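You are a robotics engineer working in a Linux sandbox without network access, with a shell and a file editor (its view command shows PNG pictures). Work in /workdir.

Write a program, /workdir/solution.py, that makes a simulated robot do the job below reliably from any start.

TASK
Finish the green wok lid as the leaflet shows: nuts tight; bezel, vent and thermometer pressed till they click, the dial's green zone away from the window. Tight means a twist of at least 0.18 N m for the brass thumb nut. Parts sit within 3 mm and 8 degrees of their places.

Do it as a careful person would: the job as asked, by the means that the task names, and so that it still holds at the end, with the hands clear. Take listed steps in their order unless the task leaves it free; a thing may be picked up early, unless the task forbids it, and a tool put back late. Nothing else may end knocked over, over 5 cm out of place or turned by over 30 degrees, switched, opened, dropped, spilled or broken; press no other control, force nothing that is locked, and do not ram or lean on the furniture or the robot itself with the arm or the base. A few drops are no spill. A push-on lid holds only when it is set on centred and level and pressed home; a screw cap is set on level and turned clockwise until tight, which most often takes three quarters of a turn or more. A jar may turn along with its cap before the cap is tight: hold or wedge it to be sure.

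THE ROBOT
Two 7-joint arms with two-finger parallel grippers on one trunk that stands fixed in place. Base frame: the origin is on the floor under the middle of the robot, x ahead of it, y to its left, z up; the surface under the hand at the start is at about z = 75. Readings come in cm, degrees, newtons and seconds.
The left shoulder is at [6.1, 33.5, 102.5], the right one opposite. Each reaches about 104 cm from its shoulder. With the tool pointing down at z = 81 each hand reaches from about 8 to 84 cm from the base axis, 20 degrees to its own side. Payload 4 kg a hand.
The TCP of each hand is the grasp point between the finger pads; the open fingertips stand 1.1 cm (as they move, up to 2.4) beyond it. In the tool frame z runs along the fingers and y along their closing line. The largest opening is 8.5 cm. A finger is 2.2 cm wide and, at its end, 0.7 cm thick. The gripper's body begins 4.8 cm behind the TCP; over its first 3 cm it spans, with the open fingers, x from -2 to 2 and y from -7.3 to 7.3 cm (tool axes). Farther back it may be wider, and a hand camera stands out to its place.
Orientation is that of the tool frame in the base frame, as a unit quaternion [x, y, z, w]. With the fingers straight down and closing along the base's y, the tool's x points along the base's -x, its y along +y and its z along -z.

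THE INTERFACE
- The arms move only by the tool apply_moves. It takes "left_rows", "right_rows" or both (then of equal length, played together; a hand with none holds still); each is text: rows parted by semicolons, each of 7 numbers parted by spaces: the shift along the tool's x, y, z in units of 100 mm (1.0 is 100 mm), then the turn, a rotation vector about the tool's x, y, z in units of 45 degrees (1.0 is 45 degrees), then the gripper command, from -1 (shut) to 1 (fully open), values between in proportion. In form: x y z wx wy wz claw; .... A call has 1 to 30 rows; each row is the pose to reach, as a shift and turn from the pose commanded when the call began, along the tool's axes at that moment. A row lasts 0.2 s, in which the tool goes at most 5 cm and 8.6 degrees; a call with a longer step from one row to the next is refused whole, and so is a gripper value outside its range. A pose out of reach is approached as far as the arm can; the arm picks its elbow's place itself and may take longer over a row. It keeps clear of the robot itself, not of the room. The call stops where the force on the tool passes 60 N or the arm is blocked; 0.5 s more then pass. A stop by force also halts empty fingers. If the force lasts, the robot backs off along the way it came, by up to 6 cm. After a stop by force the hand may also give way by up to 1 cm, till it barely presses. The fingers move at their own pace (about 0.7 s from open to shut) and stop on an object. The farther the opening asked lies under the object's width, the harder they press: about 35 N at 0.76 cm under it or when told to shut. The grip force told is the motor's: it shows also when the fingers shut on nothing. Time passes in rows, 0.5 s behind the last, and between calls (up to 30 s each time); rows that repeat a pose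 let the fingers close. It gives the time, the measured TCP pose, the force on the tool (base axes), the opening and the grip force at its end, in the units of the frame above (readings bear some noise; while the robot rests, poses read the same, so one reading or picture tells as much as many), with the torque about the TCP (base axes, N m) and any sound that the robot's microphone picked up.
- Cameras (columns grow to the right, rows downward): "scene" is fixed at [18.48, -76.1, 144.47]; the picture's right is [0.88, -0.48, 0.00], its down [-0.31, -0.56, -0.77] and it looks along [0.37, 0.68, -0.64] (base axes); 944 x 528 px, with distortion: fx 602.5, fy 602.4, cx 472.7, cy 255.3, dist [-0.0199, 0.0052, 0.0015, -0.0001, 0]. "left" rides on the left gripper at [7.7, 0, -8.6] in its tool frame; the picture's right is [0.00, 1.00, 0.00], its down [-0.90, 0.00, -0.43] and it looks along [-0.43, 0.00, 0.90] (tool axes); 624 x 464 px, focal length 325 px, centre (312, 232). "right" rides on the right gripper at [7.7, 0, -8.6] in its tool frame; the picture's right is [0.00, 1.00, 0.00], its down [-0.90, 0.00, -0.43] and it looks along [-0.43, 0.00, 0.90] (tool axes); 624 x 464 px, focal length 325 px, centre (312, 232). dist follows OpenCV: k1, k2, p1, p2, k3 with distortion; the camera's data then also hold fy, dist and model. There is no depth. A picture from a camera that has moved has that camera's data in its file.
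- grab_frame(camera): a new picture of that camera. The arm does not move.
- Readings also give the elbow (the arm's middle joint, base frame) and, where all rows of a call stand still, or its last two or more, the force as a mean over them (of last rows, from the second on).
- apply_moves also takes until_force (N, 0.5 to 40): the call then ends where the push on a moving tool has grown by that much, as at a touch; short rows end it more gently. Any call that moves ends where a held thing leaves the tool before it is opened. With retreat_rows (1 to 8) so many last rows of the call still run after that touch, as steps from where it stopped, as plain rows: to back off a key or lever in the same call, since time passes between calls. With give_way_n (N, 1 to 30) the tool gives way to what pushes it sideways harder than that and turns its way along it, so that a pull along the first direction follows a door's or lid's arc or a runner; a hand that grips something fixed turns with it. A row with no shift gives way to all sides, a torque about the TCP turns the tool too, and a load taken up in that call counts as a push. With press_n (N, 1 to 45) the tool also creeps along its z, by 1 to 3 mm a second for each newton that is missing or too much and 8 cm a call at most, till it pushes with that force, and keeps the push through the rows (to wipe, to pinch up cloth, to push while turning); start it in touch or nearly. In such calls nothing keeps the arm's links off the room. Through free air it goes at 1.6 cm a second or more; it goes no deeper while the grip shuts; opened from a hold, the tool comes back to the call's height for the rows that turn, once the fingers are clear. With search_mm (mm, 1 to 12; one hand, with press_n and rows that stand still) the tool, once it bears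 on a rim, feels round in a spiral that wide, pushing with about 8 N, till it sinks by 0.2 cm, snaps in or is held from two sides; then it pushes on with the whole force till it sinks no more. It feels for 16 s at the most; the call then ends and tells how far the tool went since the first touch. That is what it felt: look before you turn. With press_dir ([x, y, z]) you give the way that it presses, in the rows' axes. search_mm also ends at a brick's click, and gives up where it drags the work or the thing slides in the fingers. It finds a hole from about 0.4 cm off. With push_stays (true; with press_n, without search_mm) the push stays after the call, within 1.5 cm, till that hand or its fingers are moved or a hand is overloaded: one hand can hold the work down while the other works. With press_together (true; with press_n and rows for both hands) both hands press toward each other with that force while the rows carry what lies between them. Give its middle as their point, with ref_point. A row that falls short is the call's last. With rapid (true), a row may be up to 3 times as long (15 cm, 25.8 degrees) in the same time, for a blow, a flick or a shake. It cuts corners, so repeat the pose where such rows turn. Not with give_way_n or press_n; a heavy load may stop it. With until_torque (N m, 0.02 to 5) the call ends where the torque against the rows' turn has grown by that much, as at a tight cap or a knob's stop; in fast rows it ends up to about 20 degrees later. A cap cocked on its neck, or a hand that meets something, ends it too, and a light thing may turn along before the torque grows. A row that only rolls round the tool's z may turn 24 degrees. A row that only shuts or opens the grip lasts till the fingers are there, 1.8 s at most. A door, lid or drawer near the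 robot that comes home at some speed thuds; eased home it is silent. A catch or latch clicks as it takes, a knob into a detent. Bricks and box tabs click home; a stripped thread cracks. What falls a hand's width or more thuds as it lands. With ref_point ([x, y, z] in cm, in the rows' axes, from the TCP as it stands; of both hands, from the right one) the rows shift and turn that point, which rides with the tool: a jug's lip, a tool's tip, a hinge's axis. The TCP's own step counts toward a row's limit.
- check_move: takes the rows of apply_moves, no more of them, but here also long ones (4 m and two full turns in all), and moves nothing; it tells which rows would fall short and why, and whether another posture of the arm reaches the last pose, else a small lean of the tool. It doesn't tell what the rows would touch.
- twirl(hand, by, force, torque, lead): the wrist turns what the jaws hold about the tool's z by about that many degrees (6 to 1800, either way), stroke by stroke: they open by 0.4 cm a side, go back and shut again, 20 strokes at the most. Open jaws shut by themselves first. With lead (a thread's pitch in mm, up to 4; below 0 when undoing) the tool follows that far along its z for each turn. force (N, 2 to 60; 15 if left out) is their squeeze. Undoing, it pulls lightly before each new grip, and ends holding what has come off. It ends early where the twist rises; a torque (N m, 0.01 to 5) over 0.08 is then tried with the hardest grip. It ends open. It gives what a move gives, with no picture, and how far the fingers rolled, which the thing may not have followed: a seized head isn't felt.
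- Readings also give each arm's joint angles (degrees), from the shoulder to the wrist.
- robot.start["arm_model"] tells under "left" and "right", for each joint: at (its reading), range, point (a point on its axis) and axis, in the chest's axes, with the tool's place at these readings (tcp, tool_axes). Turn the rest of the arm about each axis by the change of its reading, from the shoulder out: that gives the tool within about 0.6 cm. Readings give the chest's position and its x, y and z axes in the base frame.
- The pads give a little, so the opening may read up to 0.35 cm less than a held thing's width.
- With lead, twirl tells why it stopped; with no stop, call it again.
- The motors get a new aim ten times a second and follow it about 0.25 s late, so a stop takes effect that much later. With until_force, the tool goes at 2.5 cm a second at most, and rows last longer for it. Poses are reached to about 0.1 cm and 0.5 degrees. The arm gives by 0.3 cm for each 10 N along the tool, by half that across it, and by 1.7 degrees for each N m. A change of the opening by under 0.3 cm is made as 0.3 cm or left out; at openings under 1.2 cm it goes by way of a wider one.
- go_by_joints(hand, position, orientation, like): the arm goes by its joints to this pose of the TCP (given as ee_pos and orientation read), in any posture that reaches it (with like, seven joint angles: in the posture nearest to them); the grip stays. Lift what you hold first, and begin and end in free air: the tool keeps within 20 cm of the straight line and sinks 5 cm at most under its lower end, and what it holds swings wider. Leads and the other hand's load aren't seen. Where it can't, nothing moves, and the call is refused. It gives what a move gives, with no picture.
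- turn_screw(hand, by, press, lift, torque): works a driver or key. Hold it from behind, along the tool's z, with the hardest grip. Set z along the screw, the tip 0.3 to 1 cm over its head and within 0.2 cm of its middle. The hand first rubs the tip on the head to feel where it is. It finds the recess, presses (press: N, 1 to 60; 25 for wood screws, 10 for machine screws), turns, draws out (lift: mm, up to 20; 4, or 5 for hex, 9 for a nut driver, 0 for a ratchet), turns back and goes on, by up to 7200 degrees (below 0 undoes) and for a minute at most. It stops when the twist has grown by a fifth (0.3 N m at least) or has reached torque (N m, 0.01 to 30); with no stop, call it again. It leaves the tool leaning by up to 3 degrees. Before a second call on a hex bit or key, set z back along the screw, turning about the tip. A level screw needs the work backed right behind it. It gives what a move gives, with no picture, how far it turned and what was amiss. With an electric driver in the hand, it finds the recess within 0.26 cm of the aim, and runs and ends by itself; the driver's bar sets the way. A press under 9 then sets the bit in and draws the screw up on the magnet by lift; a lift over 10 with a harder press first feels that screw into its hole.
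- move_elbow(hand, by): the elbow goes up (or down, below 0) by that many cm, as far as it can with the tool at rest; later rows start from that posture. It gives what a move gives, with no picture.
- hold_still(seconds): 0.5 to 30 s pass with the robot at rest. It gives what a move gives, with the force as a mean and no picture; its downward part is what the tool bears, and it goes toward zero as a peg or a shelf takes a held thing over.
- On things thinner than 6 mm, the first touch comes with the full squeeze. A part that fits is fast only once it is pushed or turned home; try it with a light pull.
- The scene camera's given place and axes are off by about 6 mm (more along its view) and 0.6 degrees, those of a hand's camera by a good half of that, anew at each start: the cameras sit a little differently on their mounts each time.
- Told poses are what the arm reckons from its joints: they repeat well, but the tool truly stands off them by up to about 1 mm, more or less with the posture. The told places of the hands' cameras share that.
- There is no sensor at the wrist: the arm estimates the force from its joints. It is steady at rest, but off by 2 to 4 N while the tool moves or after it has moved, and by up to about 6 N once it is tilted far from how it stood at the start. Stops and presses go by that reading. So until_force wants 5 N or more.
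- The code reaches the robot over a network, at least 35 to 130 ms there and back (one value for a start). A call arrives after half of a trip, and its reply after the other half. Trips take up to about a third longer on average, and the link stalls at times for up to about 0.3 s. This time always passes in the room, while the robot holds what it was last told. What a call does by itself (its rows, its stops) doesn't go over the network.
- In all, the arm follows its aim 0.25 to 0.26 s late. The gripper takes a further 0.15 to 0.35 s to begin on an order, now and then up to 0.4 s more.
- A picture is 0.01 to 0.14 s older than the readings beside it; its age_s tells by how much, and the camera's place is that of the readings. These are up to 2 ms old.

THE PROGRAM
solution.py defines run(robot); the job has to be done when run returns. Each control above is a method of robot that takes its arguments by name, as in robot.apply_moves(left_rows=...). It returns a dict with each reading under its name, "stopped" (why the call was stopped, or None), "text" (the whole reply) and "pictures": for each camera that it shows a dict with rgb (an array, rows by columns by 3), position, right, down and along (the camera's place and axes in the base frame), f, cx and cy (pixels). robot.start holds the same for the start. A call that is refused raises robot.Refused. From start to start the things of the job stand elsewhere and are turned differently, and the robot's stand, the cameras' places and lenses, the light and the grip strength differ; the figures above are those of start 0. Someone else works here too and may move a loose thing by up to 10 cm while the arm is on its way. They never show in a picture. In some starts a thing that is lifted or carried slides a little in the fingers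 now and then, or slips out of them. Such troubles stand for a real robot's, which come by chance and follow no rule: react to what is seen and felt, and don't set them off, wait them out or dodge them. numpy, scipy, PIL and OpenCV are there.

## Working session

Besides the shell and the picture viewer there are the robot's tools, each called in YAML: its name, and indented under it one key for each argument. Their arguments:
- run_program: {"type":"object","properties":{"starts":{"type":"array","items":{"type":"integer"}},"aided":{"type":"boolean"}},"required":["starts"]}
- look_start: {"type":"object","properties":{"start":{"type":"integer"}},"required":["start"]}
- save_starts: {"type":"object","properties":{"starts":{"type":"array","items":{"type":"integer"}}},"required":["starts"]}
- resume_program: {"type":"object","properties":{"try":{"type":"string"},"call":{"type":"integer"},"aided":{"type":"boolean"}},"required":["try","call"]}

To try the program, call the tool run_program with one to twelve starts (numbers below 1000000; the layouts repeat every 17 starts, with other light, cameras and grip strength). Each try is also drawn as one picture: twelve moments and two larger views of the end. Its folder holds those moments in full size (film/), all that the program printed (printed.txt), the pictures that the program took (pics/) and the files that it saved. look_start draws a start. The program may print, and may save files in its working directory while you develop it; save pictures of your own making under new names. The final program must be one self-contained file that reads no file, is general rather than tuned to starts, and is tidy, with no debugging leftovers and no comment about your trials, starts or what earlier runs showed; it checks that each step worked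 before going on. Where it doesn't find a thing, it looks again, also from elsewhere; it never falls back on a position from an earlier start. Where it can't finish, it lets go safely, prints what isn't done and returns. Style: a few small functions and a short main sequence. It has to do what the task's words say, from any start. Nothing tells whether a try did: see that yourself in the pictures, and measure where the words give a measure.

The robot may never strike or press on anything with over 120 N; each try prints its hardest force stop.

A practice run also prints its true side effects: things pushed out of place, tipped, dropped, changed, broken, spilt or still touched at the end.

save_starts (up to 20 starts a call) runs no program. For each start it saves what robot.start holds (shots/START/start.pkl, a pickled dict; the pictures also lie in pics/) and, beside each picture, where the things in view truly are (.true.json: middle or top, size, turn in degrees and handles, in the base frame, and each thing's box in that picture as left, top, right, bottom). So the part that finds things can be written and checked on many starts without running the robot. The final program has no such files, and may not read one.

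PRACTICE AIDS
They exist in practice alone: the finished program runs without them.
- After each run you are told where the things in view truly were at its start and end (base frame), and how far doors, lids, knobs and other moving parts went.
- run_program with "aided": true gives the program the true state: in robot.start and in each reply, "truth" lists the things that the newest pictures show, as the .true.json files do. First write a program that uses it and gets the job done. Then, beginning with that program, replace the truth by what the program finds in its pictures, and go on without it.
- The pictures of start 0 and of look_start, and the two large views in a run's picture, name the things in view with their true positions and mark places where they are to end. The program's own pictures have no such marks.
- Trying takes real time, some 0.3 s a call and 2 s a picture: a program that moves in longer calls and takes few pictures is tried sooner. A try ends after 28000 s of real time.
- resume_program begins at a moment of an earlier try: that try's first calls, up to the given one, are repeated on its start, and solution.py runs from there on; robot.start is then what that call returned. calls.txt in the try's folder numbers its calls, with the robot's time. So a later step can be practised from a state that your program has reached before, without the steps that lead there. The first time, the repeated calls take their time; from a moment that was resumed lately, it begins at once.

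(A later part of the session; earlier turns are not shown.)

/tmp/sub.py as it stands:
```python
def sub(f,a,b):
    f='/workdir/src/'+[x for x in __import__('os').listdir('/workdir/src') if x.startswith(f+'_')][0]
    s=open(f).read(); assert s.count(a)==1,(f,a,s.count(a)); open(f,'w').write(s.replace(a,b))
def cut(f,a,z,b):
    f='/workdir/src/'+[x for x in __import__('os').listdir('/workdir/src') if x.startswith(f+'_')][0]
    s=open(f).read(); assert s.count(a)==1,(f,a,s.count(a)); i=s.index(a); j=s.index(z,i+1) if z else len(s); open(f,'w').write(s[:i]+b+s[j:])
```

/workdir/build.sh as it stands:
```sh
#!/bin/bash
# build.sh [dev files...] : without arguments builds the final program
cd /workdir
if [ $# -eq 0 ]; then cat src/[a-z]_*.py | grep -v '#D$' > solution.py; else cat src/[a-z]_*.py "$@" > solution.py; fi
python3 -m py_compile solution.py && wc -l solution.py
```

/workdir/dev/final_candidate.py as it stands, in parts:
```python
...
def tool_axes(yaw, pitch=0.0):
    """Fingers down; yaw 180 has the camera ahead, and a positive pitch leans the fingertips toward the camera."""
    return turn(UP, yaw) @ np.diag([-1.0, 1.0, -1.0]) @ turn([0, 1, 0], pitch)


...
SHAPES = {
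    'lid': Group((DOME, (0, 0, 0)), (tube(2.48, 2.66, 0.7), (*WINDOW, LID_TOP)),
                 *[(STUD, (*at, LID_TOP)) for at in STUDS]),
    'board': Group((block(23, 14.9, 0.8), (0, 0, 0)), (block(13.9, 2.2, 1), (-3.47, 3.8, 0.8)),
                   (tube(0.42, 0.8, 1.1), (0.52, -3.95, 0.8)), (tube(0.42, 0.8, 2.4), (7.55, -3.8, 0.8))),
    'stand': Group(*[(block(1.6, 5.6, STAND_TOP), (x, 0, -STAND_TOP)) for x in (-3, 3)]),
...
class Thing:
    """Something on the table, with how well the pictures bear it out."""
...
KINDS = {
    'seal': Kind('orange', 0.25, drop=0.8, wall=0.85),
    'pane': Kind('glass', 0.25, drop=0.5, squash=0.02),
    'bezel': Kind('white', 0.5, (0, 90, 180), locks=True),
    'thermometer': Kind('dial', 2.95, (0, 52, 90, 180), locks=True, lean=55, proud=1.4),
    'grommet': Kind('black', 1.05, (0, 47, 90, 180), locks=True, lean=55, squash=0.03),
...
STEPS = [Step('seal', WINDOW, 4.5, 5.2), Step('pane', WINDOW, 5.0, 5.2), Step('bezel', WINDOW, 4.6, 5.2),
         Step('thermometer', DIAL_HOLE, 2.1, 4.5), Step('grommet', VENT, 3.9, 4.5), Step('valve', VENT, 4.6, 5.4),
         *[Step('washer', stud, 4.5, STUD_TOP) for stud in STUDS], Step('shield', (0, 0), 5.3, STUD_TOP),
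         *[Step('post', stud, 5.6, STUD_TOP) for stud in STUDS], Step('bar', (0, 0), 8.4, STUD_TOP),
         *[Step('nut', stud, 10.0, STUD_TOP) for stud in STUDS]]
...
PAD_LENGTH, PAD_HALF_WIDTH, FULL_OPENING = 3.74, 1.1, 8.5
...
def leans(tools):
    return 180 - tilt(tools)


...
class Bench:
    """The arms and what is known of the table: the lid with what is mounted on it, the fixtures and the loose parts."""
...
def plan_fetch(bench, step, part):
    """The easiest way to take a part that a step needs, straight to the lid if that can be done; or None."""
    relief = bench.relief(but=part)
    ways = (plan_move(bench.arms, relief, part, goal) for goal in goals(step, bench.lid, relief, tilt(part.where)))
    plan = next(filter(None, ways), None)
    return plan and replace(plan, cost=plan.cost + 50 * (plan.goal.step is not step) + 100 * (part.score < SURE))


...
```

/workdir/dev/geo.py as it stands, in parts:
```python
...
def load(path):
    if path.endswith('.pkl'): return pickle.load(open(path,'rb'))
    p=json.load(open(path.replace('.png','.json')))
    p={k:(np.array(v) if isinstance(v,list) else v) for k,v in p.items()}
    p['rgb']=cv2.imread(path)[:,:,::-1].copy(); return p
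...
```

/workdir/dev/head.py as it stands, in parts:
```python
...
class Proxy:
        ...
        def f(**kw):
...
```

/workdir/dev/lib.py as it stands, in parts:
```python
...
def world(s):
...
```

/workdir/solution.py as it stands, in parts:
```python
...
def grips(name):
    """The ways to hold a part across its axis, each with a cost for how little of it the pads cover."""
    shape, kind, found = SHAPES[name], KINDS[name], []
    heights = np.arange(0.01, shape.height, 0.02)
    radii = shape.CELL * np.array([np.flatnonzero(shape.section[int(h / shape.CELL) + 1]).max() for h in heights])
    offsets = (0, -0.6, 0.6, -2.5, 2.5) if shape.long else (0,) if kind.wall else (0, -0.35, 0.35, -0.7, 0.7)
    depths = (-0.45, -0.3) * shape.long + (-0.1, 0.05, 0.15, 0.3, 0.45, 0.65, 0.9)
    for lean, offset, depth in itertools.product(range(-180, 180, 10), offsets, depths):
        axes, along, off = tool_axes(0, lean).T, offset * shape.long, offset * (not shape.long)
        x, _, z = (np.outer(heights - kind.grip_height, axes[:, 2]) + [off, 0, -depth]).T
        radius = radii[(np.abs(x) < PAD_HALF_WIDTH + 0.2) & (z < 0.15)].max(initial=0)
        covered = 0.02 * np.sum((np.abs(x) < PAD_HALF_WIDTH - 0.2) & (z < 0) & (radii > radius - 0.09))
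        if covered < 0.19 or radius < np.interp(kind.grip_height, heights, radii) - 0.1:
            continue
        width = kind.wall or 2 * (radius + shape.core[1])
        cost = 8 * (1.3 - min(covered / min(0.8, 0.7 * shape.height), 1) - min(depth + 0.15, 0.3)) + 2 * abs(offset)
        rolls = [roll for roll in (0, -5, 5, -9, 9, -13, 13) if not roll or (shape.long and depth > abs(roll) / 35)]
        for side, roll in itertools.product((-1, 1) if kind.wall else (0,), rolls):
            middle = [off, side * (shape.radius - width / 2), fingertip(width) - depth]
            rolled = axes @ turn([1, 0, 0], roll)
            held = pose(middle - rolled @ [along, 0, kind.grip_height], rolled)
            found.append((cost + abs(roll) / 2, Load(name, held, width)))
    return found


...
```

```bash
cd /workdir; cat /tmp/grips.py; echo; cat /tmp/chain.py | head -70; sed -n 129,200p src/f_plan.py
```

```text
exec(open('/workdir/dev/lib.py').read())
import re
rows=[]
for f in sorted(glob.glob('/workdir/runs/0[12][0-9]_start*/log.txt')):
    run=f.split('/')[-2]
    if run<'015': continue
    L=open(f).read().split('\n')
    for i,l in enumerate(L):
        m=re.match(r'===== fetch (\w+) (\w+) cost (\S+) from \[(.*?)\] ax\[(.*?)\] .*held \[(.*?)\] ax\[(.*?)\].*leans (\d+) (\d+)',l)
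        if not m: continue
        name=m.group(1); 
        if name not in sys.argv[1:]: continue
        pos=np.array(m.group(4).split(),float); held=np.array(m.group(6).split(),float); hax=np.array(m.group(7).split(),float)
        seq=[]; 
        for k in range(i+1,min(i+40,len(L))):
            if L[k].startswith(('=====','DONE')): seq.append(L[k][:4]); break
            if L[k].startswith('SETBACK'): seq.append(L[k]); break
            seq.append(L[k])
        j=[k for k,s in enumerate(seq) if 'until_force' in s]
        if not j: continue
        g=lambda s:(np.array(re.search(r'\[(.*?)\] F',s).group(1).split(),float),re.search(r' w(\S+)',s).group(1))
        try: a,b=g(seq[j[0]]),g(seq[j[0]+1])
        except Exception: continue
        sg=[s for s in seq if s.startswith('sighted')]; z=float(re.findall(r'\[(.*?)\]',sg[0])[1].split()[2]) if sg else pos[2]
        hm=[s for s in seq if s.startswith('held')]
        print(run,name,m.group(2)[0],'cost',m.group(3),pos.round(1),'held',held,hax.round(0),'lean',m.group(8),m.group(9),'dz %.2f'%(a[0][2]-z-held[2]) if m.group(8)=='0' else '', 'rose %.2f'%(b[0][2]-a[0][2]),b[1],re.search(r'moved \[.*?\]',hm[0]).group(0) if hm else '',seq[-1][:50] if seq[-1].startswith('SETB') and 'test' not in seq[-1] else '')

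exec(open('dev/lib.py').read())
import random
def note(*a): pass
rng=np.random.default_rng(int(sys.argv[1])); N=int(sys.argv[2]); only=sys.argv[3:] 
W={}
cases=[(i,r) for i,s in enumerate(STEPS) if i not in (7,10,13) for r in KINDS[s.name].rests if r and (not only or s.name in only)]
for n in range(N):
    s=int(rng.integers(17)); i,rest=cases[n%len(cases)]; step=STEPS[i]
    if s not in W: W[s]=world(s)
    arms,fix,parts=W[s]
    b=Bench.__new__(Bench); b.arms=arms; b.done=STEPS[:i]; b.lid=Thing('lid',fix[0].where,1); b.lid.shape=b.assembly; b.fixtures={f.name:f for f in fix[1:]}
    w=b.wanted[1:]; b.parts=[]
    for p in parts:
        if p.name in w: w.remove(p.name); b.parts.append(Thing(p.name,p.where,0.5))
    rel=b.relief(); sh=SHAPES[step.name]
    while True:
        pt=np.array([rng.uniform(36,80),rng.uniform(-42,42),75])
        where=resting(sh,turn(UP,rng.uniform(0,360))@turn([1,0,0],rest),pt,Relief([]))
        if rel.under(apply(where,sh.points))[:,1].max()<=75: break
    part=Thing(step.name,where,2,sure=True); others=b.parts; out=[]; t=time.time()
    for move in range(6):
        b.parts=[p for p in others if p.name!=step.name]+[part]
        plan=plan_fetch(b,step,part)
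        if not plan: out.append("DEAD"); break
        b.parts.remove(part); plan.arm.load=plan.load
        try: r=route(b,plan.arm,step)
        except Setback: out.append('NOROUTE'); plan.arm.load=None; break
        plan.arm.load=None; end=r.place@plan.load.held
        out.append('%s%.0f:%s(%.0f/%.0f)'%(plan.arm.side[0],plan.cost%50,'seat' if r.goal.step is step else 'hole' if r.goal.step else '%.0f@%.0f'%(tilt(end),heading(end[:3,2])),leans(plan.pick),leans(r.place)))
        if r.goal.step is step: break
        part=Thing(step.name,end,2,sure=True)
    else: out.append('LOOP')
    print(s,step.name,rest,pt[:2].round(0),'%.0f'%heading(where[:3,2]),' '.join(out),'%.0fs'%(time.time()-t),flush=True)
        least = [leans(poses @ inverse(load.held)).min() for poses in (part.where @ turns, goal.poses)]
        if least[0] <= STEEPEST and least[1] <= goal.lean + 2 and suits(load, goal):
            options.append((cost + sum(least) / 20, cost, load))
    for (least, cost, load), arm in itertools.product(sorted(options, key=lambda option: option[0]), arms):
        if best and least > best.cost:
            break
        picks = part.where @ turns @ inverse(load.held)
        pick_costs = rate(arm, relief, load, picks)[0]
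        if not np.isfinite(pick_costs).any():
            continue
        places = (goal.poses[0] @ turns if goal.keyed else goal.poses) @ inverse(load.held)
        place_costs, lifts = rate(arm, relief, load, places, goal)
        rolls = np.abs(arm.posture(picks)[3][:, None] - arm.posture(places)[3])
        costs = cost + pick_costs[:, None] + place_costs + rolls / 200
        if goal.keyed:
            costs[~np.eye(len(costs), dtype=bool)] = np.inf
        i, j = np.unravel_index(costs.argmin(), costs.shape)
        taken = Load(part.name, inverse(picks[i]) @ part.where, load.width, tilt(part.where))
        best = cheapest([best, Plan(costs[i, j], arm, taken, goal, places[j], lifts[j], picks[i], part)])
    return best


def seat_goal(step, lid):
    kind, poses = KINDS[step.name], step.on(lid) @ spins(SHAPES[step.name])
    return Goal(poses, step, step.name == 'thermometer', kind.lean, kind.drop, kind.proud)


def table_goal(name, rest, relief):
    """The part lying at this tilt on one of the roomiest spots of the table that both arms reach."""
    shape, poses = SHAPES[name], []
    spots = level_grid([50, 0, TABLE], (12, 30), 0.5)
    room = 0.5 * cv2.distanceTransform(np.uint8(relief.under(spots)[..., 2] <= TABLE), cv2.DIST_L2, 5)
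    worth = np.minimum(room, shape.span + 7) - np.linalg.norm(spots - [47, 0, TABLE], axis=-1) / 10
    worth[room < shape.span + 1] = -np.inf
    while len(poses) < 4 * 36 and np.isfinite(worth.max()):
        spot = spots[np.unravel_index(worth.argmax(), worth.shape)]
        worth[np.linalg.norm(spots - spot, axis=-1) < 10] = -np.inf
        for angle, flip in zip(range(0, 360, 10), itertools.cycle((0, 180))):
            poses.append(resting(shape, turn(UP, angle) @ turn([0, 1, 0], rest) @ turn(UP, flip), spot, relief))
    return Goal(np.array(poses or [pose([0, 0, 0])]))


def goals(step, lid, relief, tilted):
    """Where a part that is tilted so far may go next: onto the lid, else where it can be taken in a better way."""
    dial = step.name == 'thermometer'
    if not dial or tilted < 70:
        yield seat_goal(step, lid)
    if dial:
        yield replace(seat_goal(replace(step, seat=step.entry - 1), lid), keyed=False, proud=0.3)
    for rest in KINDS[step.name].rests[dial or step.name == 'valve':]:
        if rest < max(tilted + 20, 60):
            yield table_goal(step.name, rest, relief)
```

```bash
cd /workdir; python3 /tmp/grips.py shield | head -60; python3 /tmp/grips.py pane | head -40
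```

```text
015_start34 shield r cost 8.1 [ 75.7 -31.4  76.2] held [0.   0.   2.17] [-0. -0.] lean 0 0 dz -0.05 rose 0.02 3.41/27 moved [-0.03 -0.    0.09] 
015_start35 shield r cost 5.1 [ 70.9 -36.5  76.2] held [ 0.   -0.    2.17] [-10.   0.] lean 10 10  rose 0.00 3.40/26 moved [-0.03 -0.01  0.09] 
015_start36 shield r cost 7.9 [ 75.7 -21.5  76.2] held [ 0.   -0.    2.42] [10.  0.] lean 10 10  rose 0.05 3.39/24 moved [ 0.03 -0.   -0.  ] 
015_start37 shield r cost 10.5 [ 80.8 -31.4  76.2] held [0.   0.   2.02] [0. 9.] lean 9 9  rose 0.04 3.40/37 moved [ 0.02 -0.04  0.  ] 
015_start38 shield r cost 7.3 [ 75.8 -26.5  76.2] held [-0.6  -0.    2.42] [-0. -0.] lean 0 0 dz -0.03 rose 0.28 2.60/0  SETBACK shield the fingers did not get the shield
015_start38 shield r cost 9.2 [ 77.1 -26.4  76.2] held [0.59 0.   2.13] [10.  0.] lean 10 10  rose 0.03 3.40/31 moved [-0.01 -0.01  0.07] 
015_start40 shield r cost 6.9 [ 75.8 -21.5  76.2] held [-0.   -0.    2.42] [-10.  -0.] lean 10 10  rose 0.01 3.39/32 moved [-0.03  0.    0.06] 
015_start42 shield r cost 5.0 [ 70.8 -36.5  76.2] held [-0.   -0.    2.17] [10. -0.] lean 10 10  rose 0.01 3.39/28 moved [ 0.01 -0.    0.05] 
015_start43 shield r cost 5.6 [ 70.8 -31.5  76.2] held [ 0.   -0.    2.27] [10. -0.] lean 10 10  rose 0.03 3.40/30 moved [0.   0.   0.09] SETBACK shield the shield has left the fingers
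015_start43 shield r cost 7.4 [ 71.  -31.4  76.2] held [ 0.   -0.    2.17] [-0.  0.] lean 0 0 dz -0.06 rose -0.03 3.40/30 moved [-0.02 -0.01  0.08] 
015_start46 shield r cost 5.9 [ 75.8 -21.6  76.2] held [0.   0.   2.17] [10. -0.] lean 10 10  rose 0.04 3.39/35 moved [-0.03 -0.01  0.06] 
015_start47 shield r cost 7.4 [ 70.8 -31.6  76.2] held [-0.    0.    2.17] [0. 0.] lean 0 0 dz -0.07 rose 0.12 3.40/42 moved [-0.01 -0.01  0.04] 
015_start50 shield r cost 2.3 [ 70.9 -26.6  76.2] held [ 0.   -0.    2.27] [0. 0.] lean 0 0 dz -0.00 rose 0.03 3.41/29 moved [-0.   -0.01  0.04] 
015_start54 shield r cost 10.5 [ 80.6 -31.4  76.2] held [-0.    0.    2.02] [0. 9.] lean 9 9  rose 0.05 3.40/32 moved [-0.04 -0.04  0.06] 
016_start51 shield r cost 8.2 [ 75.7 -31.5  76.2] held [0.   0.   2.17] [0. 0.] lean 0 0 dz -0.01 rose 0.13 3.40/44 moved [ 0.   -0.    0.06] 
016_start52 shield r cost 5.1 [ 70.7 -36.5  76.2] held [-0.    0.    2.17] [-10.  -0.] lean 10 11  rose 0.04 3.40/31 moved [-0.   -0.    0.04] 
016_start56 shield r cost 9.4 [ 75.8 -16.6  76.2] held [ 0.59 -0.    1.98] [10.  0.] lean 10 10  rose 0.05 3.40/26 moved [0.02 0.   0.01] 
016_start58 shield r cost 7.2 [ 75.3 -21.4  76.2] held [-0.    0.    2.42] [-10.   0.] lean 10 10  rose 0.00 3.40/32 moved [-0.   -0.   -0.01] 
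016_start59 shield r cost 7.4 [ 70.8 -36.5  76.2] held [ 0.   -0.    2.17] [-0.  0.] lean 0 0 dz -0.01 rose 0.00 3.41/32 moved [-0.   -0.01  0.09] SETBACK shield the shield has left the fingers
016_start59 shield r cost 7.9 [ 63.1 -10.8  80.7] held [0.   0.   2.27] [-0. -0.] lean 0 0 dz -0.07 rose 0.05 2.60/0  SETBACK shield the fingers did not get the shield
016_start59 shield r cost 8.1 [ 62.8 -10.5  80.7] held [0.   0.   2.17] [-10.   5.] lean 11 11  rose 0.08 2.64/2  SETBACK shield the fingers did not get the shield
016_start59 shield r cost 5.9 [ 62.8 -10.6  81.5] held [0.59 0.   2.13] [10.  0.] lean 10 10  rose -0.01 2.55/0  SETBACK shield the fingers did not get the shield
016_start59 shield r cost 13.0 [ 62.6 -10.4  80.8] held [0.   0.   1.87] [ 0. 13.] lean 16 13  rose 0.03 2.60/2  SETBACK shield the fingers did not get the shield
016_start61 shield r cost 6.6 [ 70.8 -36.3  76.2] held [ 0.   -0.    2.42] [10. -0.] lean 10 10  rose 0.01 3.39/26 moved [-0.01  0.    0.06] 
016_start62 shield r cost 5.6 [ 70.8 -31.6  76.2] held [0.   0.   2.27] [10.  0.] lean 10 10  rose 0.09 3.39/36 moved [ 0.04 -0.    0.04] 
016_start63 shield r cost 5.6 [ 75.8 -21.5  76.2] held [0.   0.   2.17] [ 0. -0.] lean 0 0 dz 0.00 rose 0.04 3.41/29 moved [-0.04 -0.    0.05] 
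016_start64 shield r cost 7.4 [ 70.8 -31.4  76.2] held [-0.    0.    2.17] [ 0. -0.] lean 0 0 dz -0.01 rose 0.05 3.41/36 moved [ 0.01  0.   -0.01] 
016_start65 shield r cost 7.6 [ 75.7 -31.5  76.2] held [0.   0.   2.42] [-10.   0.] lean 10 10  rose 0.10 3.40/30 moved [-0.02 -0.01  0.04] 
016_start66 shield r cost 7.4 [ 70.8 -26.6  76.2] held [ 0.   -0.    2.17] [0. 0.] lean 0 0 dz -0.02 rose 0.02 3.40/29 moved [ 0.   -0.   -0.02] 
017_start68 shield r cost 7.9 [ 75.8 -31.7  76.2] held [-0.    0.    2.17] [ 0. -0.] lean 0 0 dz -0.04 rose 0.08 3.40/37 moved [-0.  -0.   0.1] 
017_start69 shield r cost 6.4 [ 70.8 -36.5  76.2] held [0.   0.   2.42] [10. -0.] lean 10 10  rose 0.05 3.39/42 moved [ 0.03 -0.    0.05] 
017_start70 shield r cost 9.1 [ 75.9 -21.4  76.2] held [0.59 0.   2.13] [10.  0.] lean 10 10  rose 0.04 3.41/41 moved [ 0.01 -0.    0.06] 
017_start70 shield r cost 10.2 [ 76.1 -21.4  76.2] held [ 0.   -0.    2.02] [-0.  9.] lean 9 9  rose -0.02 3.41/41 moved [-0.02 -0.03 -0.01] 
017_start72 shield r cost 9.0 [ 75.9 -26.4  76.2] held [0.59 0.   1.78] [10. -0.] lean 10 10  rose 0.01 3.39/43 moved [-0.   -0.01  0.09] 
017_start72 shield r cost 7.8 [ 76.2 -26.4  76.2] held [-0.6  -0.    2.42] [ 0. -0.] lean 0 0 dz -0.04 rose -0.02 3.39/43 moved [-0.04 -0.01  0.06] 
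017_start73 shield r cost 6.3 [ 75.5 -16.6  76.2] held [-0.   -0.    2.17] [10.  0.] lean 10 10  rose 0.12 3.40/44 moved [ 0.06 -0.    0.09] 
017_start75 shield r cost 6.0 [ 75.4 -21.5  76.2] held [-0.    0.    2.27] [10.  0.] lean 10 10  rose 0.01 3.40/32 moved [ 0.01 -0.    0.01] 
017_start78 shield r cost 7.1 [ 70.9 -36.5  76.2] held [-0.    0.    2.42] [-10.  -0.] lean 10 10  rose 0.00 3.40/30 moved [0.   0.   0.04] 
017_start79 shield r cost 5.0 [ 70.8 -31.5  76.2] held [0.   0.   2.17] [-10.   0.] lean 10 10  rose -0.01 3.40/42 moved [-0.02  0.    0.05] 
017_start82 shield r cost 7.6 [ 75.9 -31.4  76.2] held [0.   0.   2.42] [-10.   0.] lean 10 10  rose 0.01 3.40/33 moved [-0.04 -0.    0.04] 
017_start84 shield r cost 5.0 [ 70.8 -26.6  76.2] held [0.   0.   2.17] [-10.  -0.] lean 10 10  rose 0.04 3.40/32 moved [ 0.02 -0.    0.01] SETBACK shield the shield is not on its place
018_start85 shield r cost 2.9 [ 75.9 -31.5  76.2] held [0.   0.   2.17] [-0. -0.] lean 0 0 dz 0.01 rose 0.03 3.39/35 moved [ 0.   -0.01  0.07] 
018_start85 shield r cost 2.9 [ 75.9 -31.5  76.2] held [-0.    0.    2.17] [ 0. -0.] lean 0 0 dz -0.04 rose 0.03 3.39/35 moved [-0.03 -0.01  0.08] 
018_start86 shield r cost 2.2 [ 70.8 -36.4  76.2] held [-0.    0.    2.17] [ 0. -0.] lean 0 0 dz 0.07 rose -0.01 3.38/38 moved [-0.   -0.01  0.02] 
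018_start87 shield r cost 6.5 [ 75.9 -21.5  76.2] held [0.   0.   2.17] [-0.  5.] lean 5 5  rose 0.01 3.38/38 moved [ 0.01 -0.03 -0.02] 
018_start88 shield r cost 8.3 [ 80.8 -31.4  76.2] held [0.   0.   2.17] [0. 5.] lean 5 5  rose 0.12 3.40/29 moved [ 0.02 -0.02 -0.  ] 
018_start88 shield r cost 8.2 [ 79.4 -25.4  76.2] held [-0.59  0.    2.07] [10. -0.] lean 10 10  rose 0.02 3.40/31 moved [-0.01  0.    0.29] 
018_start91 shield r cost 3.2 [ 75.8 -21.5  76.2] held [0.   0.   2.17] [-0. -0.] lean 0 0 dz 0.06 rose 0.01 3.40/40 moved [ 0.   -0.    0.05] 
018_start91 shield r cost 5.3 [ 69.9 -16.7  76.2] held [0.6  0.   2.42] [ 0. -0.] lean 0 0 dz 0.02 rose 0.00 2.60/0  SETBACK shield the fingers did not get the shield
018_start91 shield r cost 5.8 [ 70.  -16.5  75. ] held [ 0.6  -0.    2.42] [ 0. -0.] lean 0 0 dz 0.01 rose 0.23 2.60/0 moved [-0.03  0.01 -0.03] 
018_start92 shield r cost 2.7 [ 75.2 -21.3  76.2] held [0.   0.   2.17] [ 0. -0.] lean 0 0 dz -0.06 rose 0.05 3.40/36 moved [-0.02 -0.01  0.15] 
021_start92 shield r cost 2.5 [52.7  0.9 80.2] held [ 0.   -0.    2.42] [0. 0.] lean 0 0 dz -0.00 rose 0.17 2.60/0  SETBACK shield the fingers did not get the shield
024_start114 shield r cost 7.4 [ 75.8 -21.4  76.2] held [0.   0.   2.42] [10. -0.] lean 10 10  rose 0.00 3.40/31 moved [ 0.01 -0.01  0.06] 
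024_start115 shield r cost 7.4 [ 70.7 -31.4  76.2] held [0.   0.   2.17] [0. 0.] lean 0 0 dz -0.10 rose 0.04 3.40/32 moved [0.02 0.   0.02] 
024_start116 shield r cost 6.8 [ 75.7 -31.4  76.2] held [0.   0.   2.42] [10.  0.] lean 10 10  rose 0.00 3.40/27 moved [-0.   -0.01 -0.02] 
024_start117 shield r cost 5.0 [ 70.7 -26.6  76.2] held [-0.    0.    2.17] [10.  0.] lean 10 10  rose 0.01 3.40/34 moved [-0.01 -0.    0.03] 
024_start118 shield r cost 7.5 [ 70.7 -26.5  76.2] held [0.   0.   2.17] [ 0. -0.] lean 0 1 dz -0.01 rose 0.00 3.39/24 moved [-0.01 -0.01  0.12] 
024_start119 shield r cost 6.8 [ 75.8 -31.5  76.2] held [ 0.   -0.    2.42] [10.  0.] lean 10 10  rose 0.04 3.41/33 moved [-0.  -0.   0.1] 
024_start120 shield r cost 7.5 [ 70.8 -36.6  76.2] held [0.   0.   2.17] [0. 0.] lean 0 0 dz -0.04 rose 0.02 3.40/34 moved [ 0.02 -0.01  0.04] 
024_start121 shield r cost 9.0 [ 75.7 -21.5  76.2] held [0.59 0.   2.13] [10. -0.] lean 10 10  rose -0.01 3.39/28 moved [ 0.02 -0.01  0.08] 
015_start34 pane l cost 0.5 [65.9 23.3 76.8] held [ 0.   -0.    2.27] [-0.  0.] lean 0 0 dz -0.12 rose 0.04 4.60/28 moved [-0.02 -0.01  0.06] 
015_start35 pane l cost 0.5 [60.2 18.4 76.8] held [-0.   -0.    2.27] [-0.  0.] lean 0 0 dz 0.04 rose -0.01 4.61/20 moved [-0.05 -0.01  0.06] 
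015_start36 pane l cost 0.4 [65.8 33.7 76.8] held [0.   0.   2.27] [ 0. -0.] lean 0 0 dz -0.00 rose -0.01 4.54/18 moved [-0.03  0.   -0.06] 
015_start37 pane l cost 2.1 [70.9 23.3 76.8] held [-0.04  0.    2.27] [10.  0.] lean 10 10  rose 0.01 4.56/37 moved [-0.08 -0.    0.07] 
015_start38 pane l cost 0.4 [66.  28.5 76.8] held [-0.    0.    2.28] [ 0. -0.] lean 0 0 dz -0.03 rose 0.03 4.60/29 moved [ 0.02 -0.02  0.06] 
015_start40 pane l cost 0.6 [66.2 32.8 76.8] held [ 0.   -0.    2.27] [-0.  0.] lean 0 0 dz -0.09 rose 0.01 4.53/26 moved [-0.04 -0.02  0.13] 
015_start42 pane l cost 2.0 [60.8 17.8 76.8] held [ 0.   -0.    2.28] [-0.  0.] lean 0 0 dz -0.03 rose 0.03 4.59/22 moved [ 0.02 -0.01 -0.01] 
015_start43 pane l cost 0.5 [60.8 23.3 76.8] held [0.   0.   2.27] [-0.  0.] lean 0 0 dz -0.04 rose 0.00 4.56/29 moved [-0.05 -0.01  0.06] 
015_start46 pane l cost 0.5 [65.8 33.5 76.8] held [ 0.   -0.    2.27] [-0. -0.] lean 0 0 dz 0.03 rose 0.00 4.55/35 moved [-0.05 -0.01  0.06] 
015_start47 pane l cost 1.0 [61.  23.4 76.8] held [0.   0.   2.27] [-0.  0.] lean 0 0 dz 0.01 rose 0.02 4.55/43 moved [-0.08 -0.02  0.08] 
015_start50 pane l cost 1.9 [60.6 28.8 76.8] held [ 0.   -0.    2.28] [ 0. -0.] lean 0 0 dz 0.00 rose 0.04 4.56/29 moved [-0.03 -0.01  0.05] 
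015_start54 pane l cost 2.1 [71.  23.5 76.8] held [-0.04  0.    2.27] [10.  0.] lean 10 10  rose -0.01 4.55/33 moved [-0.07 -0.    0.05] 
016_start51 pane l cost 0.6 [65.9 23.4 76.8] held [0.   0.   2.28] [-0.  0.] lean 0 0 dz -0.01 rose 0.04 4.56/35 moved [-0.04 -0.    0.05] 
016_start52 pane l cost 0.5 [60.1 18.3 76.8] held [0.   0.   2.28] [-0.  0.] lean 0 0 dz -0.10 rose 0.12 4.55/31 moved [-0.04 -0.02  0.06] 
016_start53 pane l cost 1.0 [65.7 33.5 76.8] held [-0.    0.    2.27] [ 0. -0.] lean 0 0 dz -0.08 rose 0.04 4.59/21 moved [-0.06 -0.    0.12] 
016_start56 pane l cost 0.4 [65.9 38.4 76.8] held [ 0.   -0.    2.28] [-0.  0.] lean 0 0 dz -0.01 rose 0.02 4.61/22 moved [ 0.   -0.01 -0.04] 
016_start58 pane l cost 0.6 [65.4 33.1 76.8] held [-0.   -0.    2.28] [-0.  0.] lean 0 0 dz 0.01 rose 0.01 4.56/26 moved [-0.05 -0.01 -0.  ] 
016_start59 pane l cost 2.0 [60.8 17.8 76.8] held [0.   0.   2.28] [ 0. -0.] lean 0 0 dz -0.01 rose 0.02 4.60/24 moved [ 0.   -0.    0.02] 
016_start61 pane l cost 1.9 [61.7 18.  76.8] held [ 0.   -0.    2.28] [0. 0.] lean 0 0 dz -0.05 rose 0.03 4.55/19 moved [-0.02  0.   -0.04] 
016_start62 pane l cost 0.5 [60.8 23.5 76.8] held [0.   0.   2.28] [-0. -0.] lean 0 0 dz -0.02 rose 0.00 4.54/31 moved [-0.04 -0.01  0.09] 
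016_start63 pane l cost 0.4 [65.9 33.5 76.8] held [0.   0.   2.27] [ 0. -0.] lean 0 0 dz 0.02 rose 0.01 4.56/29 moved [-0.01 -0.    0.05] 
016_start64 pane l cost 1.0 [60.8 23.3 76.8] held [ 0.   -0.    2.27] [ 0. -0.] lean 0 0 dz -0.01 rose 0.05 4.56/35 moved [-0.05 -0.01  0.05] 
016_start65 pane l cost 0.4 [66.  23.4 76.8] held [-0.   -0.    2.27] [ 0. -0.] lean 0 0 dz -0.07 rose 0.02 4.60/23 moved [-0.06  0.    0.02] 
016_start66 pane l cost 2.0 [60.7 27.8 76.8] held [0.   0.   2.28] [ 0. -0.] lean 0 0 dz 0.05 rose 0.01 4.60/24 moved [-0.05 -0.01  0.05] 
017_start68 pane l cost 0.6 [65.8 23.3 76.8] held [0.   0.   2.27] [0. 0.] lean 0 0 dz -0.00 rose -0.01 4.60/37 moved [-0.03 -0.    0.06] 
017_start69 pane l cost 0.5 [60.1 18.4 76.8] held [ 0.   -0.    2.28] [-0.  0.] lean 0 0 dz -0.04 rose 0.02 4.58/34 moved [-0.05 -0.01  0.07] 
017_start69 pane l cost 2.2 [54.9 -9.5 80.2] held [0.   0.   2.38] [0. 0.] lean 0 0 dz -0.00 rose 0.16 3.85/0 moved [-0.08 -0.01 -0.01] 
017_start70 pane l cost 0.5 [65.8 33.7 76.8] held [0.   0.   2.27] [-0. -0.] lean 0 0 dz -0.00 rose 0.00 4.56/32 moved [-0.01 -0.   -0.05] 
017_start72 pane l cost 0.4 [66.1 28.5 76.8] held [ 0.   -0.    2.27] [0. 0.] lean 0 0 dz -0.05 rose -0.01 4.54/42 moved [-0.05 -0.   -0.02] SETBACK pane the pane has left the fingers
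017_start72 pane r cost 3.5 [61.1 -4.3 79.4] held [0.35 0.   2.38] [-0. -0.] lean 0 0 dz -0.01 rose 0.36 3.84/0  SETBACK pane the fingers did not get the pane
017_start72 pane r cost 4.2 [61.3 -4.3 79.4] held [0.7  0.   2.37] [0. 0.] lean 0 0 dz 0.01 rose 0.39 3.65/1 moved [-0.05  0.   -0.07] 
017_start73 pane l cost 0.5 [65.9 38.3 76.8] held [0.   0.   2.27] [ 0. -0.] lean 0 0 dz 0.03 rose 0.04 4.60/44 moved [-0.09  0.    0.06] 
017_start75 pane l cost 0.4 [65.1 33.2 76.8] held [0.   0.   2.28] [ 0. -0.] lean 0 0 dz 0.04 rose 0.01 4.56/24 moved [-0.   -0.01 -0.02] 
017_start77 pane l cost 0.5 [60.9 23.4 76.8] held [-0.    0.    2.28] [ 0. -0.] lean 0 0 dz -0.02 rose 0.00 4.56/30 moved [-0.06 -0.02  0.07] 
017_start78 pane l cost 0.4 [61.5 17.9 76.8] held [-0.   -0.    2.28] [-0.  0.] lean 0 0 dz -0.06 rose 0.05 4.56/26 moved [-0.05  0.    0.01] 
017_start79 pane l cost 0.5 [60.9 23.4 76.8] held [0.   0.   2.27] [ 0. -0.] lean 0 0 dz 0.02 rose 0.01 4.55/42 moved [-0.04 -0.01  0.06] 
017_start79 pane r cost 3.4 [57.1  9.3 75. ] held [ 0.35 -0.    2.38] [-0.  0.] lean 0 0 dz 0.01 rose 0.36 3.70/1 moved [-0.01 -0.   -0.12] 
017_start81 pane l cost 0.5 [60.9 23.4 76.8] held [-0.    0.    2.27] [-0.  0.] lean 0 0 dz -0.03 rose 0.02 4.56/22 moved [-0.   -0.   -0.03] 
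017_start82 pane l cost 0.4 [65.9 23.3 76.8] held [ 0.   -0.    2.27] [0. 0.] lean 0 0 dz -0.03 rose 0.05 4.60/32 moved [-0.06 -0.01  0.07] 
017_start84 pane l cost 0.5 [60.6 29.  76.8] held [-0.    0.    2.27] [0. 0.] lean 0 0 dz 0.02 rose 0.04 4.60/28 moved [-0.07 -0.03  0.05] Exception ignored on flushing sys.stdout:
BrokenPipeError: [Errno 32] Broken pipe
```

```bash
cd /workdir; cat > /tmp/cov.py <<'EOF'
exec(open('/workdir/dev/lib.py').read())
for name in KINDS:
    if name not in SHAPES or name=='lid': continue
    shape, kind = SHAPES[name], KINDS[name]
    heights = np.arange(0.01, shape.height, 0.02)
    radii = shape.CELL * np.array([np.flatnonzero(shape.section[int(h / shape.CELL) + 1]).max() for h in heights])
    print(name, 'height',shape.height,'grip',kind.grip_height)
    for lean in 0,10,180:
      for off in ((0,) if shape.long or kind.wall else (0,0.35,0.7)):
        out=[]
        for depth in (-0.45, -0.3) * shape.long + (-0.1, 0.05, 0.15, 0.3, 0.45, 0.65, 0.9):
            axes = tool_axes(0, lean).T
            x, _, z = (np.outer(heights - kind.grip_height, axes[:, 2]) + [off, 0, -depth]).T
            radius = radii[(np.abs(x) < PAD_HALF_WIDTH + 0.2) & (z < 0.15)].max(initial=0)
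            covered = 0.02 * np.sum((np.abs(x) < PAD_HALF_WIDTH - 0.2) & (z < 0) & (radii > radius - 0.09))
            ok = not(covered < 0.19 or radius < np.interp(kind.grip_height, heights, radii) - 0.1)
            out.append('%.2f:%.2f%s'%(depth,covered,'' if ok else 'x'))
        if lean!=10 and off==0: print('   lean',lean,'off',off,' '.join(out))
EOF
python3 /tmp/cov.py
```

```text
seal height 0.5 grip 0.25
   lean 0 off 0 -0.10:0.14x 0.05:0.30 0.15:0.40 0.30:0.50 0.45:0.50 0.65:0.50 0.90:0.50
   lean 180 off 0 -0.10:0.14x 0.05:0.30 0.15:0.40 0.30:0.50 0.45:0.50 0.65:0.50 0.90:0.50
pane height 0.5 grip 0.25
   lean 0 off 0 -0.10:0.14x 0.05:0.30 0.15:0.40 0.30:0.50 0.45:0.50 0.65:0.50 0.90:0.50
   lean 180 off 0 -0.10:0.14x 0.05:0.30 0.15:0.40 0.30:0.50 0.45:0.50 0.65:0.50 0.90:0.50
bezel height 1.2 grip 0.5
   lean 0 off 0 -0.10:0.50 0.05:0.64 0.15:0.74 0.30:0.90 0.45:1.04 0.65:1.10 0.90:1.10
   lean 180 off 0 -0.10:0.40 0.05:0.56 0.15:0.66 0.30:0.80 0.45:0.96 0.65:1.10 0.90:1.10
thermometer height 3.6 grip 2.95
   lean 0 off 0 -0.10:0.52 0.05:0.68 0.15:0.78 0.30:0.92 0.45:1.08 0.65:1.18 0.90:1.18
   lean 180 off 0 -0.10:0.46 0.05:0.60 0.15:0.70 0.30:0.86 0.45:1.00 0.65:1.18 0.90:1.18
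grommet height 1.5 grip 1.05
   lean 0 off 0 -0.10:0.34 0.05:0.50 0.15:0.60 0.30:0.74 0.45:0.90 0.65:0.90 0.90:0.90
   lean 180 off 0 -0.10:0.36 0.05:0.50 0.15:0.60 0.30:0.76 0.45:0.90 0.65:0.90 0.90:0.90
valve height 2.0 grip 1.22
   lean 0 off 0 -0.10:0.40 0.05:0.54 0.15:0.64 0.30:0.80 0.45:0.92 0.65:0.92 0.90:0.92
   lean 180 off 0 -0.10:0.32 0.05:0.48 0.15:0.58 0.30:0.72 0.45:0.88 0.65:0.92 0.90:0.92
washer height 0.8 grip 0.4
   lean 0 off 0 -0.10:0.30 0.05:0.44 0.15:0.54 0.30:0.70 0.45:0.80 0.65:0.80 0.90:0.80
   lean 180 off 0 -0.10:0.30 0.05:0.46 0.15:0.56 0.30:0.70 0.45:0.80 0.65:0.80 0.90:0.80
shield height 0.3 grip 0.0
   lean 0 off 0 -0.45:0.00x -0.30:0.00x -0.10:0.20 0.05:0.30 0.15:0.30 0.30:0.30 0.45:0.30 0.65:0.30 0.90:0.30
   lean 180 off 0 -0.45:0.00x -0.30:0.00x -0.10:0.00x 0.05:0.06x 0.15:0.14x 0.30:0.30 0.45:0.30 0.65:0.30 0.90:0.30
post height 2.8 grip 2.1
   lean 0 off 0 -0.10:0.60 0.05:0.74 0.15:0.84 0.30:1.00 0.45:1.14 0.65:1.34 0.90:1.60
   lean 180 off 0 -0.10:0.62 0.05:0.62 0.15:0.62 0.30:0.62 0.45:0.62 0.65:0.62 0.90:0.62
bar height 1.6 grip 0.8
   lean 0 off 0 -0.45:0.34 -0.30:0.50 -0.10:0.70 0.05:0.84 0.15:0.94 0.30:1.10 0.45:1.24 0.65:1.44 0.90:1.60
   lean 180 off 0 -0.45:0.36 -0.30:0.50 -0.10:0.70 0.05:0.86 0.15:0.96 0.30:1.10 0.45:1.26 0.65:1.46 0.90:1.60
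nut height 1.34 grip 0.8
   lean 0 off 0 -0.10:0.44 0.05:0.58 0.15:0.68 0.30:0.84 0.45:0.98 0.65:1.00 0.90:1.00
   lean 180 off 0 -0.10:0.36 0.05:0.52 0.15:0.62 0.30:0.76 0.45:0.92 0.65:1.00 0.90:1.00
```

```bash
cd /workdir; cat dev/lib.py; cat > /tmp/shplan.py <<'EOF'
exec(open('/workdir/dev/lib.py').read())
def note(*a): pass
i=[k for k,s in enumerate(STEPS) if s.name=='shield'][0]; step=STEPS[i]
for s in range(17):
    arms,fix,parts=world(s)
    b=Bench.__new__(Bench); b.arms=arms; b.done=STEPS[:i]; b.lid=Thing('lid',fix[0].where,1); b.lid.shape=b.assembly; b.fixtures={f.name:f for f in fix[1:]}
    w=list(b.wanted); b.parts=[]
    for p in parts:
        if p.name in w: w.remove(p.name); b.parts.append(Thing(p.name,p.where,2,sure=True))
    part=[p for p in b.parts if p.name=='shield'][0]
    plan=plan_fetch(b,step,part)
    print(s,plan.arm.side,'%.1f'%plan.cost,plan.load.held[:3,3].round(2),'lean %.0f %.0f'%(leans(plan.pick),leans(plan.place)),'lift %.2f'%plan.lift if hasattr(plan,'lift') else '', plan.load.held[:3,2].round(2))
EOF
python3 /tmp/shplan.py
```

```text
import sys, glob, pickle, types, time
sys.path.insert(0,'/workdir/dev')
import geo
from geo import load, sheet, gam
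for f in sorted(glob.glob('/workdir/src/[a-y]_*.py')): exec(compile(open(f).read(),f,'exec'))
np.set_printoptions(precision=3, suppress=True, linewidth=170)
def mounts(start):
    return {s:calibrate(start['pictures'][s],start[s+'_opening'])[0] for s in ('left','right')}
def view_of(p,M,side=None):
    if 'p' in p: tool=pose(p['p'],p['R'])
    else: tool=pose(p['position'],np.c_[p['right'],p['down'],p['along']])@inverse(MOUNT)
    v=View(p,tool,M[p.get('side',side)],p.get('w',8.5)); v.raw=p['rgb']; return v
def crop(v,X,hw,hh,z,items=(),g=.7):
    u=np.round(v.project(np.asarray(X,float))).astype(int); im=cv2.copyMakeBorder(v.raw,300,300,300,300,0); u=np.clip(u,-100,700)
    c=gam(cv2.resize(im[300+u[1]-hh:300+u[1]+hh,300+u[0]-hw:300+u[0]+hw],None,fx=z,fy=z,interpolation=cv2.INTER_CUBIC),g)
    for sh,T in items:
        for q in v.project(visible_edges(sh,T,v)[:,:3]): cv2.circle(c,tuple(np.round((q-u+[hw,hh]+.5)*z-.5).astype(int).tolist()),1 if z>2.2 else 0,(255,0,255),-1)
    return c
import os
if os.path.exists('/workdir/v/a.png'): os.remove('/workdir/v/a.png')
def run_views(run):
    f=open(f'/workdir/runs/{run}/views.pkl','rb'); out=[]
    files=[p for p in sorted(glob.glob(f'/workdir/runs/{run}/pics/*.png'),key=lambda p:int(os.path.basename(p).split('_')[0])) if not os.path.basename(p).startswith('000')]
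    while True:
        try: m=pickle.load(f)
        except Exception: break
        m['file']=files[len(out)]; out.append(m)
    return out
def mview(m):
    rgb=cv2.imread(m['file'])[:,:,::-1].copy()
    v=View(dict(rgb=rgb,f=m['f'],cx=m['c'][0],cy=m['c'][1]),m['tool'],m['mount'],m['opening']); v.raw=rgb; v.meta=m; return v
def over(v,items,others=(),g=.7,z=1):
    im=gam(cv2.resize(v.raw,None,fx=z,fy=z,interpolation=cv2.INTER_CUBIC),g)
    for sh,T in items:
        for q in v.project(visible_edges(sh,T,v,others)[:,:3]): cv2.circle(im,tuple(np.round((q+.5)*z-.5).astype(int).tolist()),0,(255,0,255),-1)
    return im
NAMES={'orange window seal':'seal','window pane':'pane','heat shield':'shield','beech lid bar':'bar','white heat washer':'washer','black lid post':'post','window bezel':'bezel','black vent grommet':'grommet','red steam valve':'valve','lid thermometer':'thermometer','brass thumb nut':'nut'}
def true_pose(t):
    n=NAMES[t['name']]; R=turn(UP,t['yaw'])@turn([1,0,0],t['tilt'] if t['tilt']>170 else 0)
    return n,pose(np.array(t['centre'])-R@[0,0,SHAPES[n].height/2],R)
def dataset(s,pat='*'):
    d=f'/workdir/runs/006_start{s}/'; M=mounts(load(d+'start.pkl')); out=[]
    for f in sorted(glob.glob(d+pat+'.pkl')):
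        b=os.path.basename(f)[:-4]
        if b in('start','truth'): continue
        v=view_of(load(f),M); v.name=b; out.append(v)
    return out,load(d+'truth.pkl')
DS=(17,19,23,24,25,27,29,30)
def fixtures(T):
    l=[t for t in T if t['name']=='green wok lid'][0]; lid=pose([*l['centre'][:2],75],turn(UP,l['yaw']))
    sh=[t for t in T if t['name']=='heat shield'][0]; o=np.round((np.array(sh['centre'])-[75.8,-31.5,76.2])/5)*5
    lf=[t for t in T if t['name']=='wok lid leaflet'][0]
    return [Thing('lid',lid),Thing('board',pose(o+[65.2,19.5,75])),Thing('leaflet',pose([lf['centre'][0]-7.5,lf['centre'][1],75],turn(UP,lf['yaw']+90)))]
import json
class R:
    def __init__(s,st): s.start=st
def world(s):
    st=load(f'shots/{s}/start.pkl'); T={}
    for f in glob.glob(f'shots/{s}/pics/*.true.json'):
        for t in json.load(open(f))['things']: T[t['name'],tuple(t['centre'])]=t
    T=list(T.values())
    if not any(t['name']=='wok lid leaflet' for t in T): T.append(dict(name='wok lid leaflet',centre=[89,-6,0],yaw=-90))
    arms=[Arm(R(st),sd) for sd in('left','right')]
    fix=fixtures(T); parts=[Thing(*true_pose(t)) for t in T if t['name'] in NAMES]
    for p in parts:
        if p.name=='shield': fix.append(Thing('stand',p.where)); p.where[2,3]=76.2
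        elif p.name in('seal','pane'): p.where[2,3]=76.8
        else: p.where=ways_to_lie(p.shape,p.where,Relief(fix[:2]))[-1]
    if s==13:
        g=[p for p in parts if p.name=='grommet'][0]; g.where=resting(g.shape,turn(UP,30)@turn([1,0,0],90),g.middle,Relief([]))
    return arms,fix,parts
def note(*a): print(*a)
def fmt(T): return '%s ax%s h%.1f' % (T[:3, 3].round(2), (T[:2, 2] * 57.3).round(1), heading(T[:3, 0]))
def bench_of(run, lid, done):
    b=Bench(R(load(f'/workdir/runs/{run}/start.pkl'))); b.done=STEPS[:done]; b.lid=Thing('lid',pose([*lid[:2],75],turn(UP,lid[2])),1,b.assembly); return b
0 right 7.9 [0.   0.   2.17] lean 0 0  [ 0.  0. -1.]
1 right 6.4 [0.   0.   2.42] lean 10 10  [-0.17  0.   -0.98]
2 right 11.7 [-0.    0.    2.02] lean 9 9  [-0.    0.16 -0.99]
3 right 10.4 [0.   0.   2.02] lean 9 9  [-0.    0.16 -0.99]
4 right 11.7 [-0.    0.    2.02] lean 9 9  [-0.    0.16 -0.99]
5 right 12.1 [-0.    0.    2.02] lean 9 9  [-0.    0.16 -0.99]
6 right 11.4 [0.   0.   1.87] lean 9 9  [ 0.   -0.16 -0.99]
7 right 9.1 [0.   0.   2.17] lean 11 11  [ 0.17 -0.09 -0.98]
8 right 7.4 [0.   0.   2.17] lean 0 0  [ 0.  0. -1.]
9 right 6.4 [0.   0.   2.42] lean 10 10  [-0.17  0.   -0.98]
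10 right 7.6 [0.   0.   2.17] lean 0 0  [ 0.  0. -1.]
11 right 6.4 [0.   0.   2.42] lean 10 10  [-0.17  0.   -0.98]
12 right 11.9 [0.   0.   2.02] lean 9 9  [ 0.   -0.16 -0.99]
13 right 7.4 [0.   0.   2.17] lean 0 0  [ 0.  0. -1.]
14 right 7.8 [0.   0.   2.17] lean 0 0  [ 0.  0. -1.]
15 right 7.3 [0.   0.   2.17] lean 0 0  [ 0.  0. -1.]
16 right 7.4 [0.   0.   2.17] lean 0 0  [ 0.  0. -1.]
```

```bash
cd /workdir; cp -r src src_old7; python3 - <<'EOF'
exec(open('/tmp/sub.py').read())
sub('f',"""min(depth + 0.15, 0.3)) + 2 * abs(offset)
""","""min(depth + 0.15, 0.3)) + 2 * abs(offset)
        cost += 4 * (covered < 0.25 and lean % 180 == 0)    # level fingertips tend to ride over so low an edge
""")
EOF
python3 /tmp/shplan.py; ./build.sh; awk 'length>120' solution.py; grep -n "note(\|fmt(" solution.py; grep -n "open(\|pickle\|truth\|import" solution.py
```

```text
0 right 7.9 [0.   0.   2.17] lean 0 0  [ 0.  0. -1.]
1 right 6.4 [0.   0.   2.42] lean 10 10  [-0.17  0.   -0.98]
2 right 11.7 [-0.    0.    2.02] lean 9 9  [-0.    0.16 -0.99]
3 right 10.4 [0.   0.   2.02] lean 9 9  [-0.    0.16 -0.99]
4 right 11.7 [-0.    0.    2.02] lean 9 9  [-0.    0.16 -0.99]
5 right 12.1 [-0.    0.    2.02] lean 9 9  [-0.    0.16 -0.99]
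6 right 11.4 [0.   0.   1.87] lean 9 9  [ 0.   -0.16 -0.99]
7 right 9.1 [0.   0.   2.17] lean 11 11  [ 0.17 -0.09 -0.98]
8 right 7.4 [0.   0.   2.17] lean 0 0  [ 0.  0. -1.]
9 right 6.4 [0.   0.   2.42] lean 10 10  [-0.17  0.   -0.98]
10 right 7.6 [0.   0.   2.17] lean 0 0  [ 0.  0. -1.]
11 right 6.4 [0.   0.   2.42] lean 10 10  [-0.17  0.   -0.98]
12 right 11.9 [0.   0.   2.02] lean 9 9  [ 0.   -0.16 -0.99]
13 right 7.4 [0.   0.   2.17] lean 0 0  [ 0.  0. -1.]
14 right 7.8 [0.   0.   2.17] lean 0 0  [ 0.  0. -1.]
15 right 7.3 [0.   0.   2.17] lean 0 0  [ 0.  0. -1.]
16 right 7.4 [0.   0.   2.17] lean 0 0  [ 0.  0. -1.]
1695 solution.py
7:import contextlib
8:import functools
9:import itertools
10:from dataclasses import dataclass, replace
12:import cv2
13:import numpy as np
14:from scipy.spatial.transform import Rotation
```

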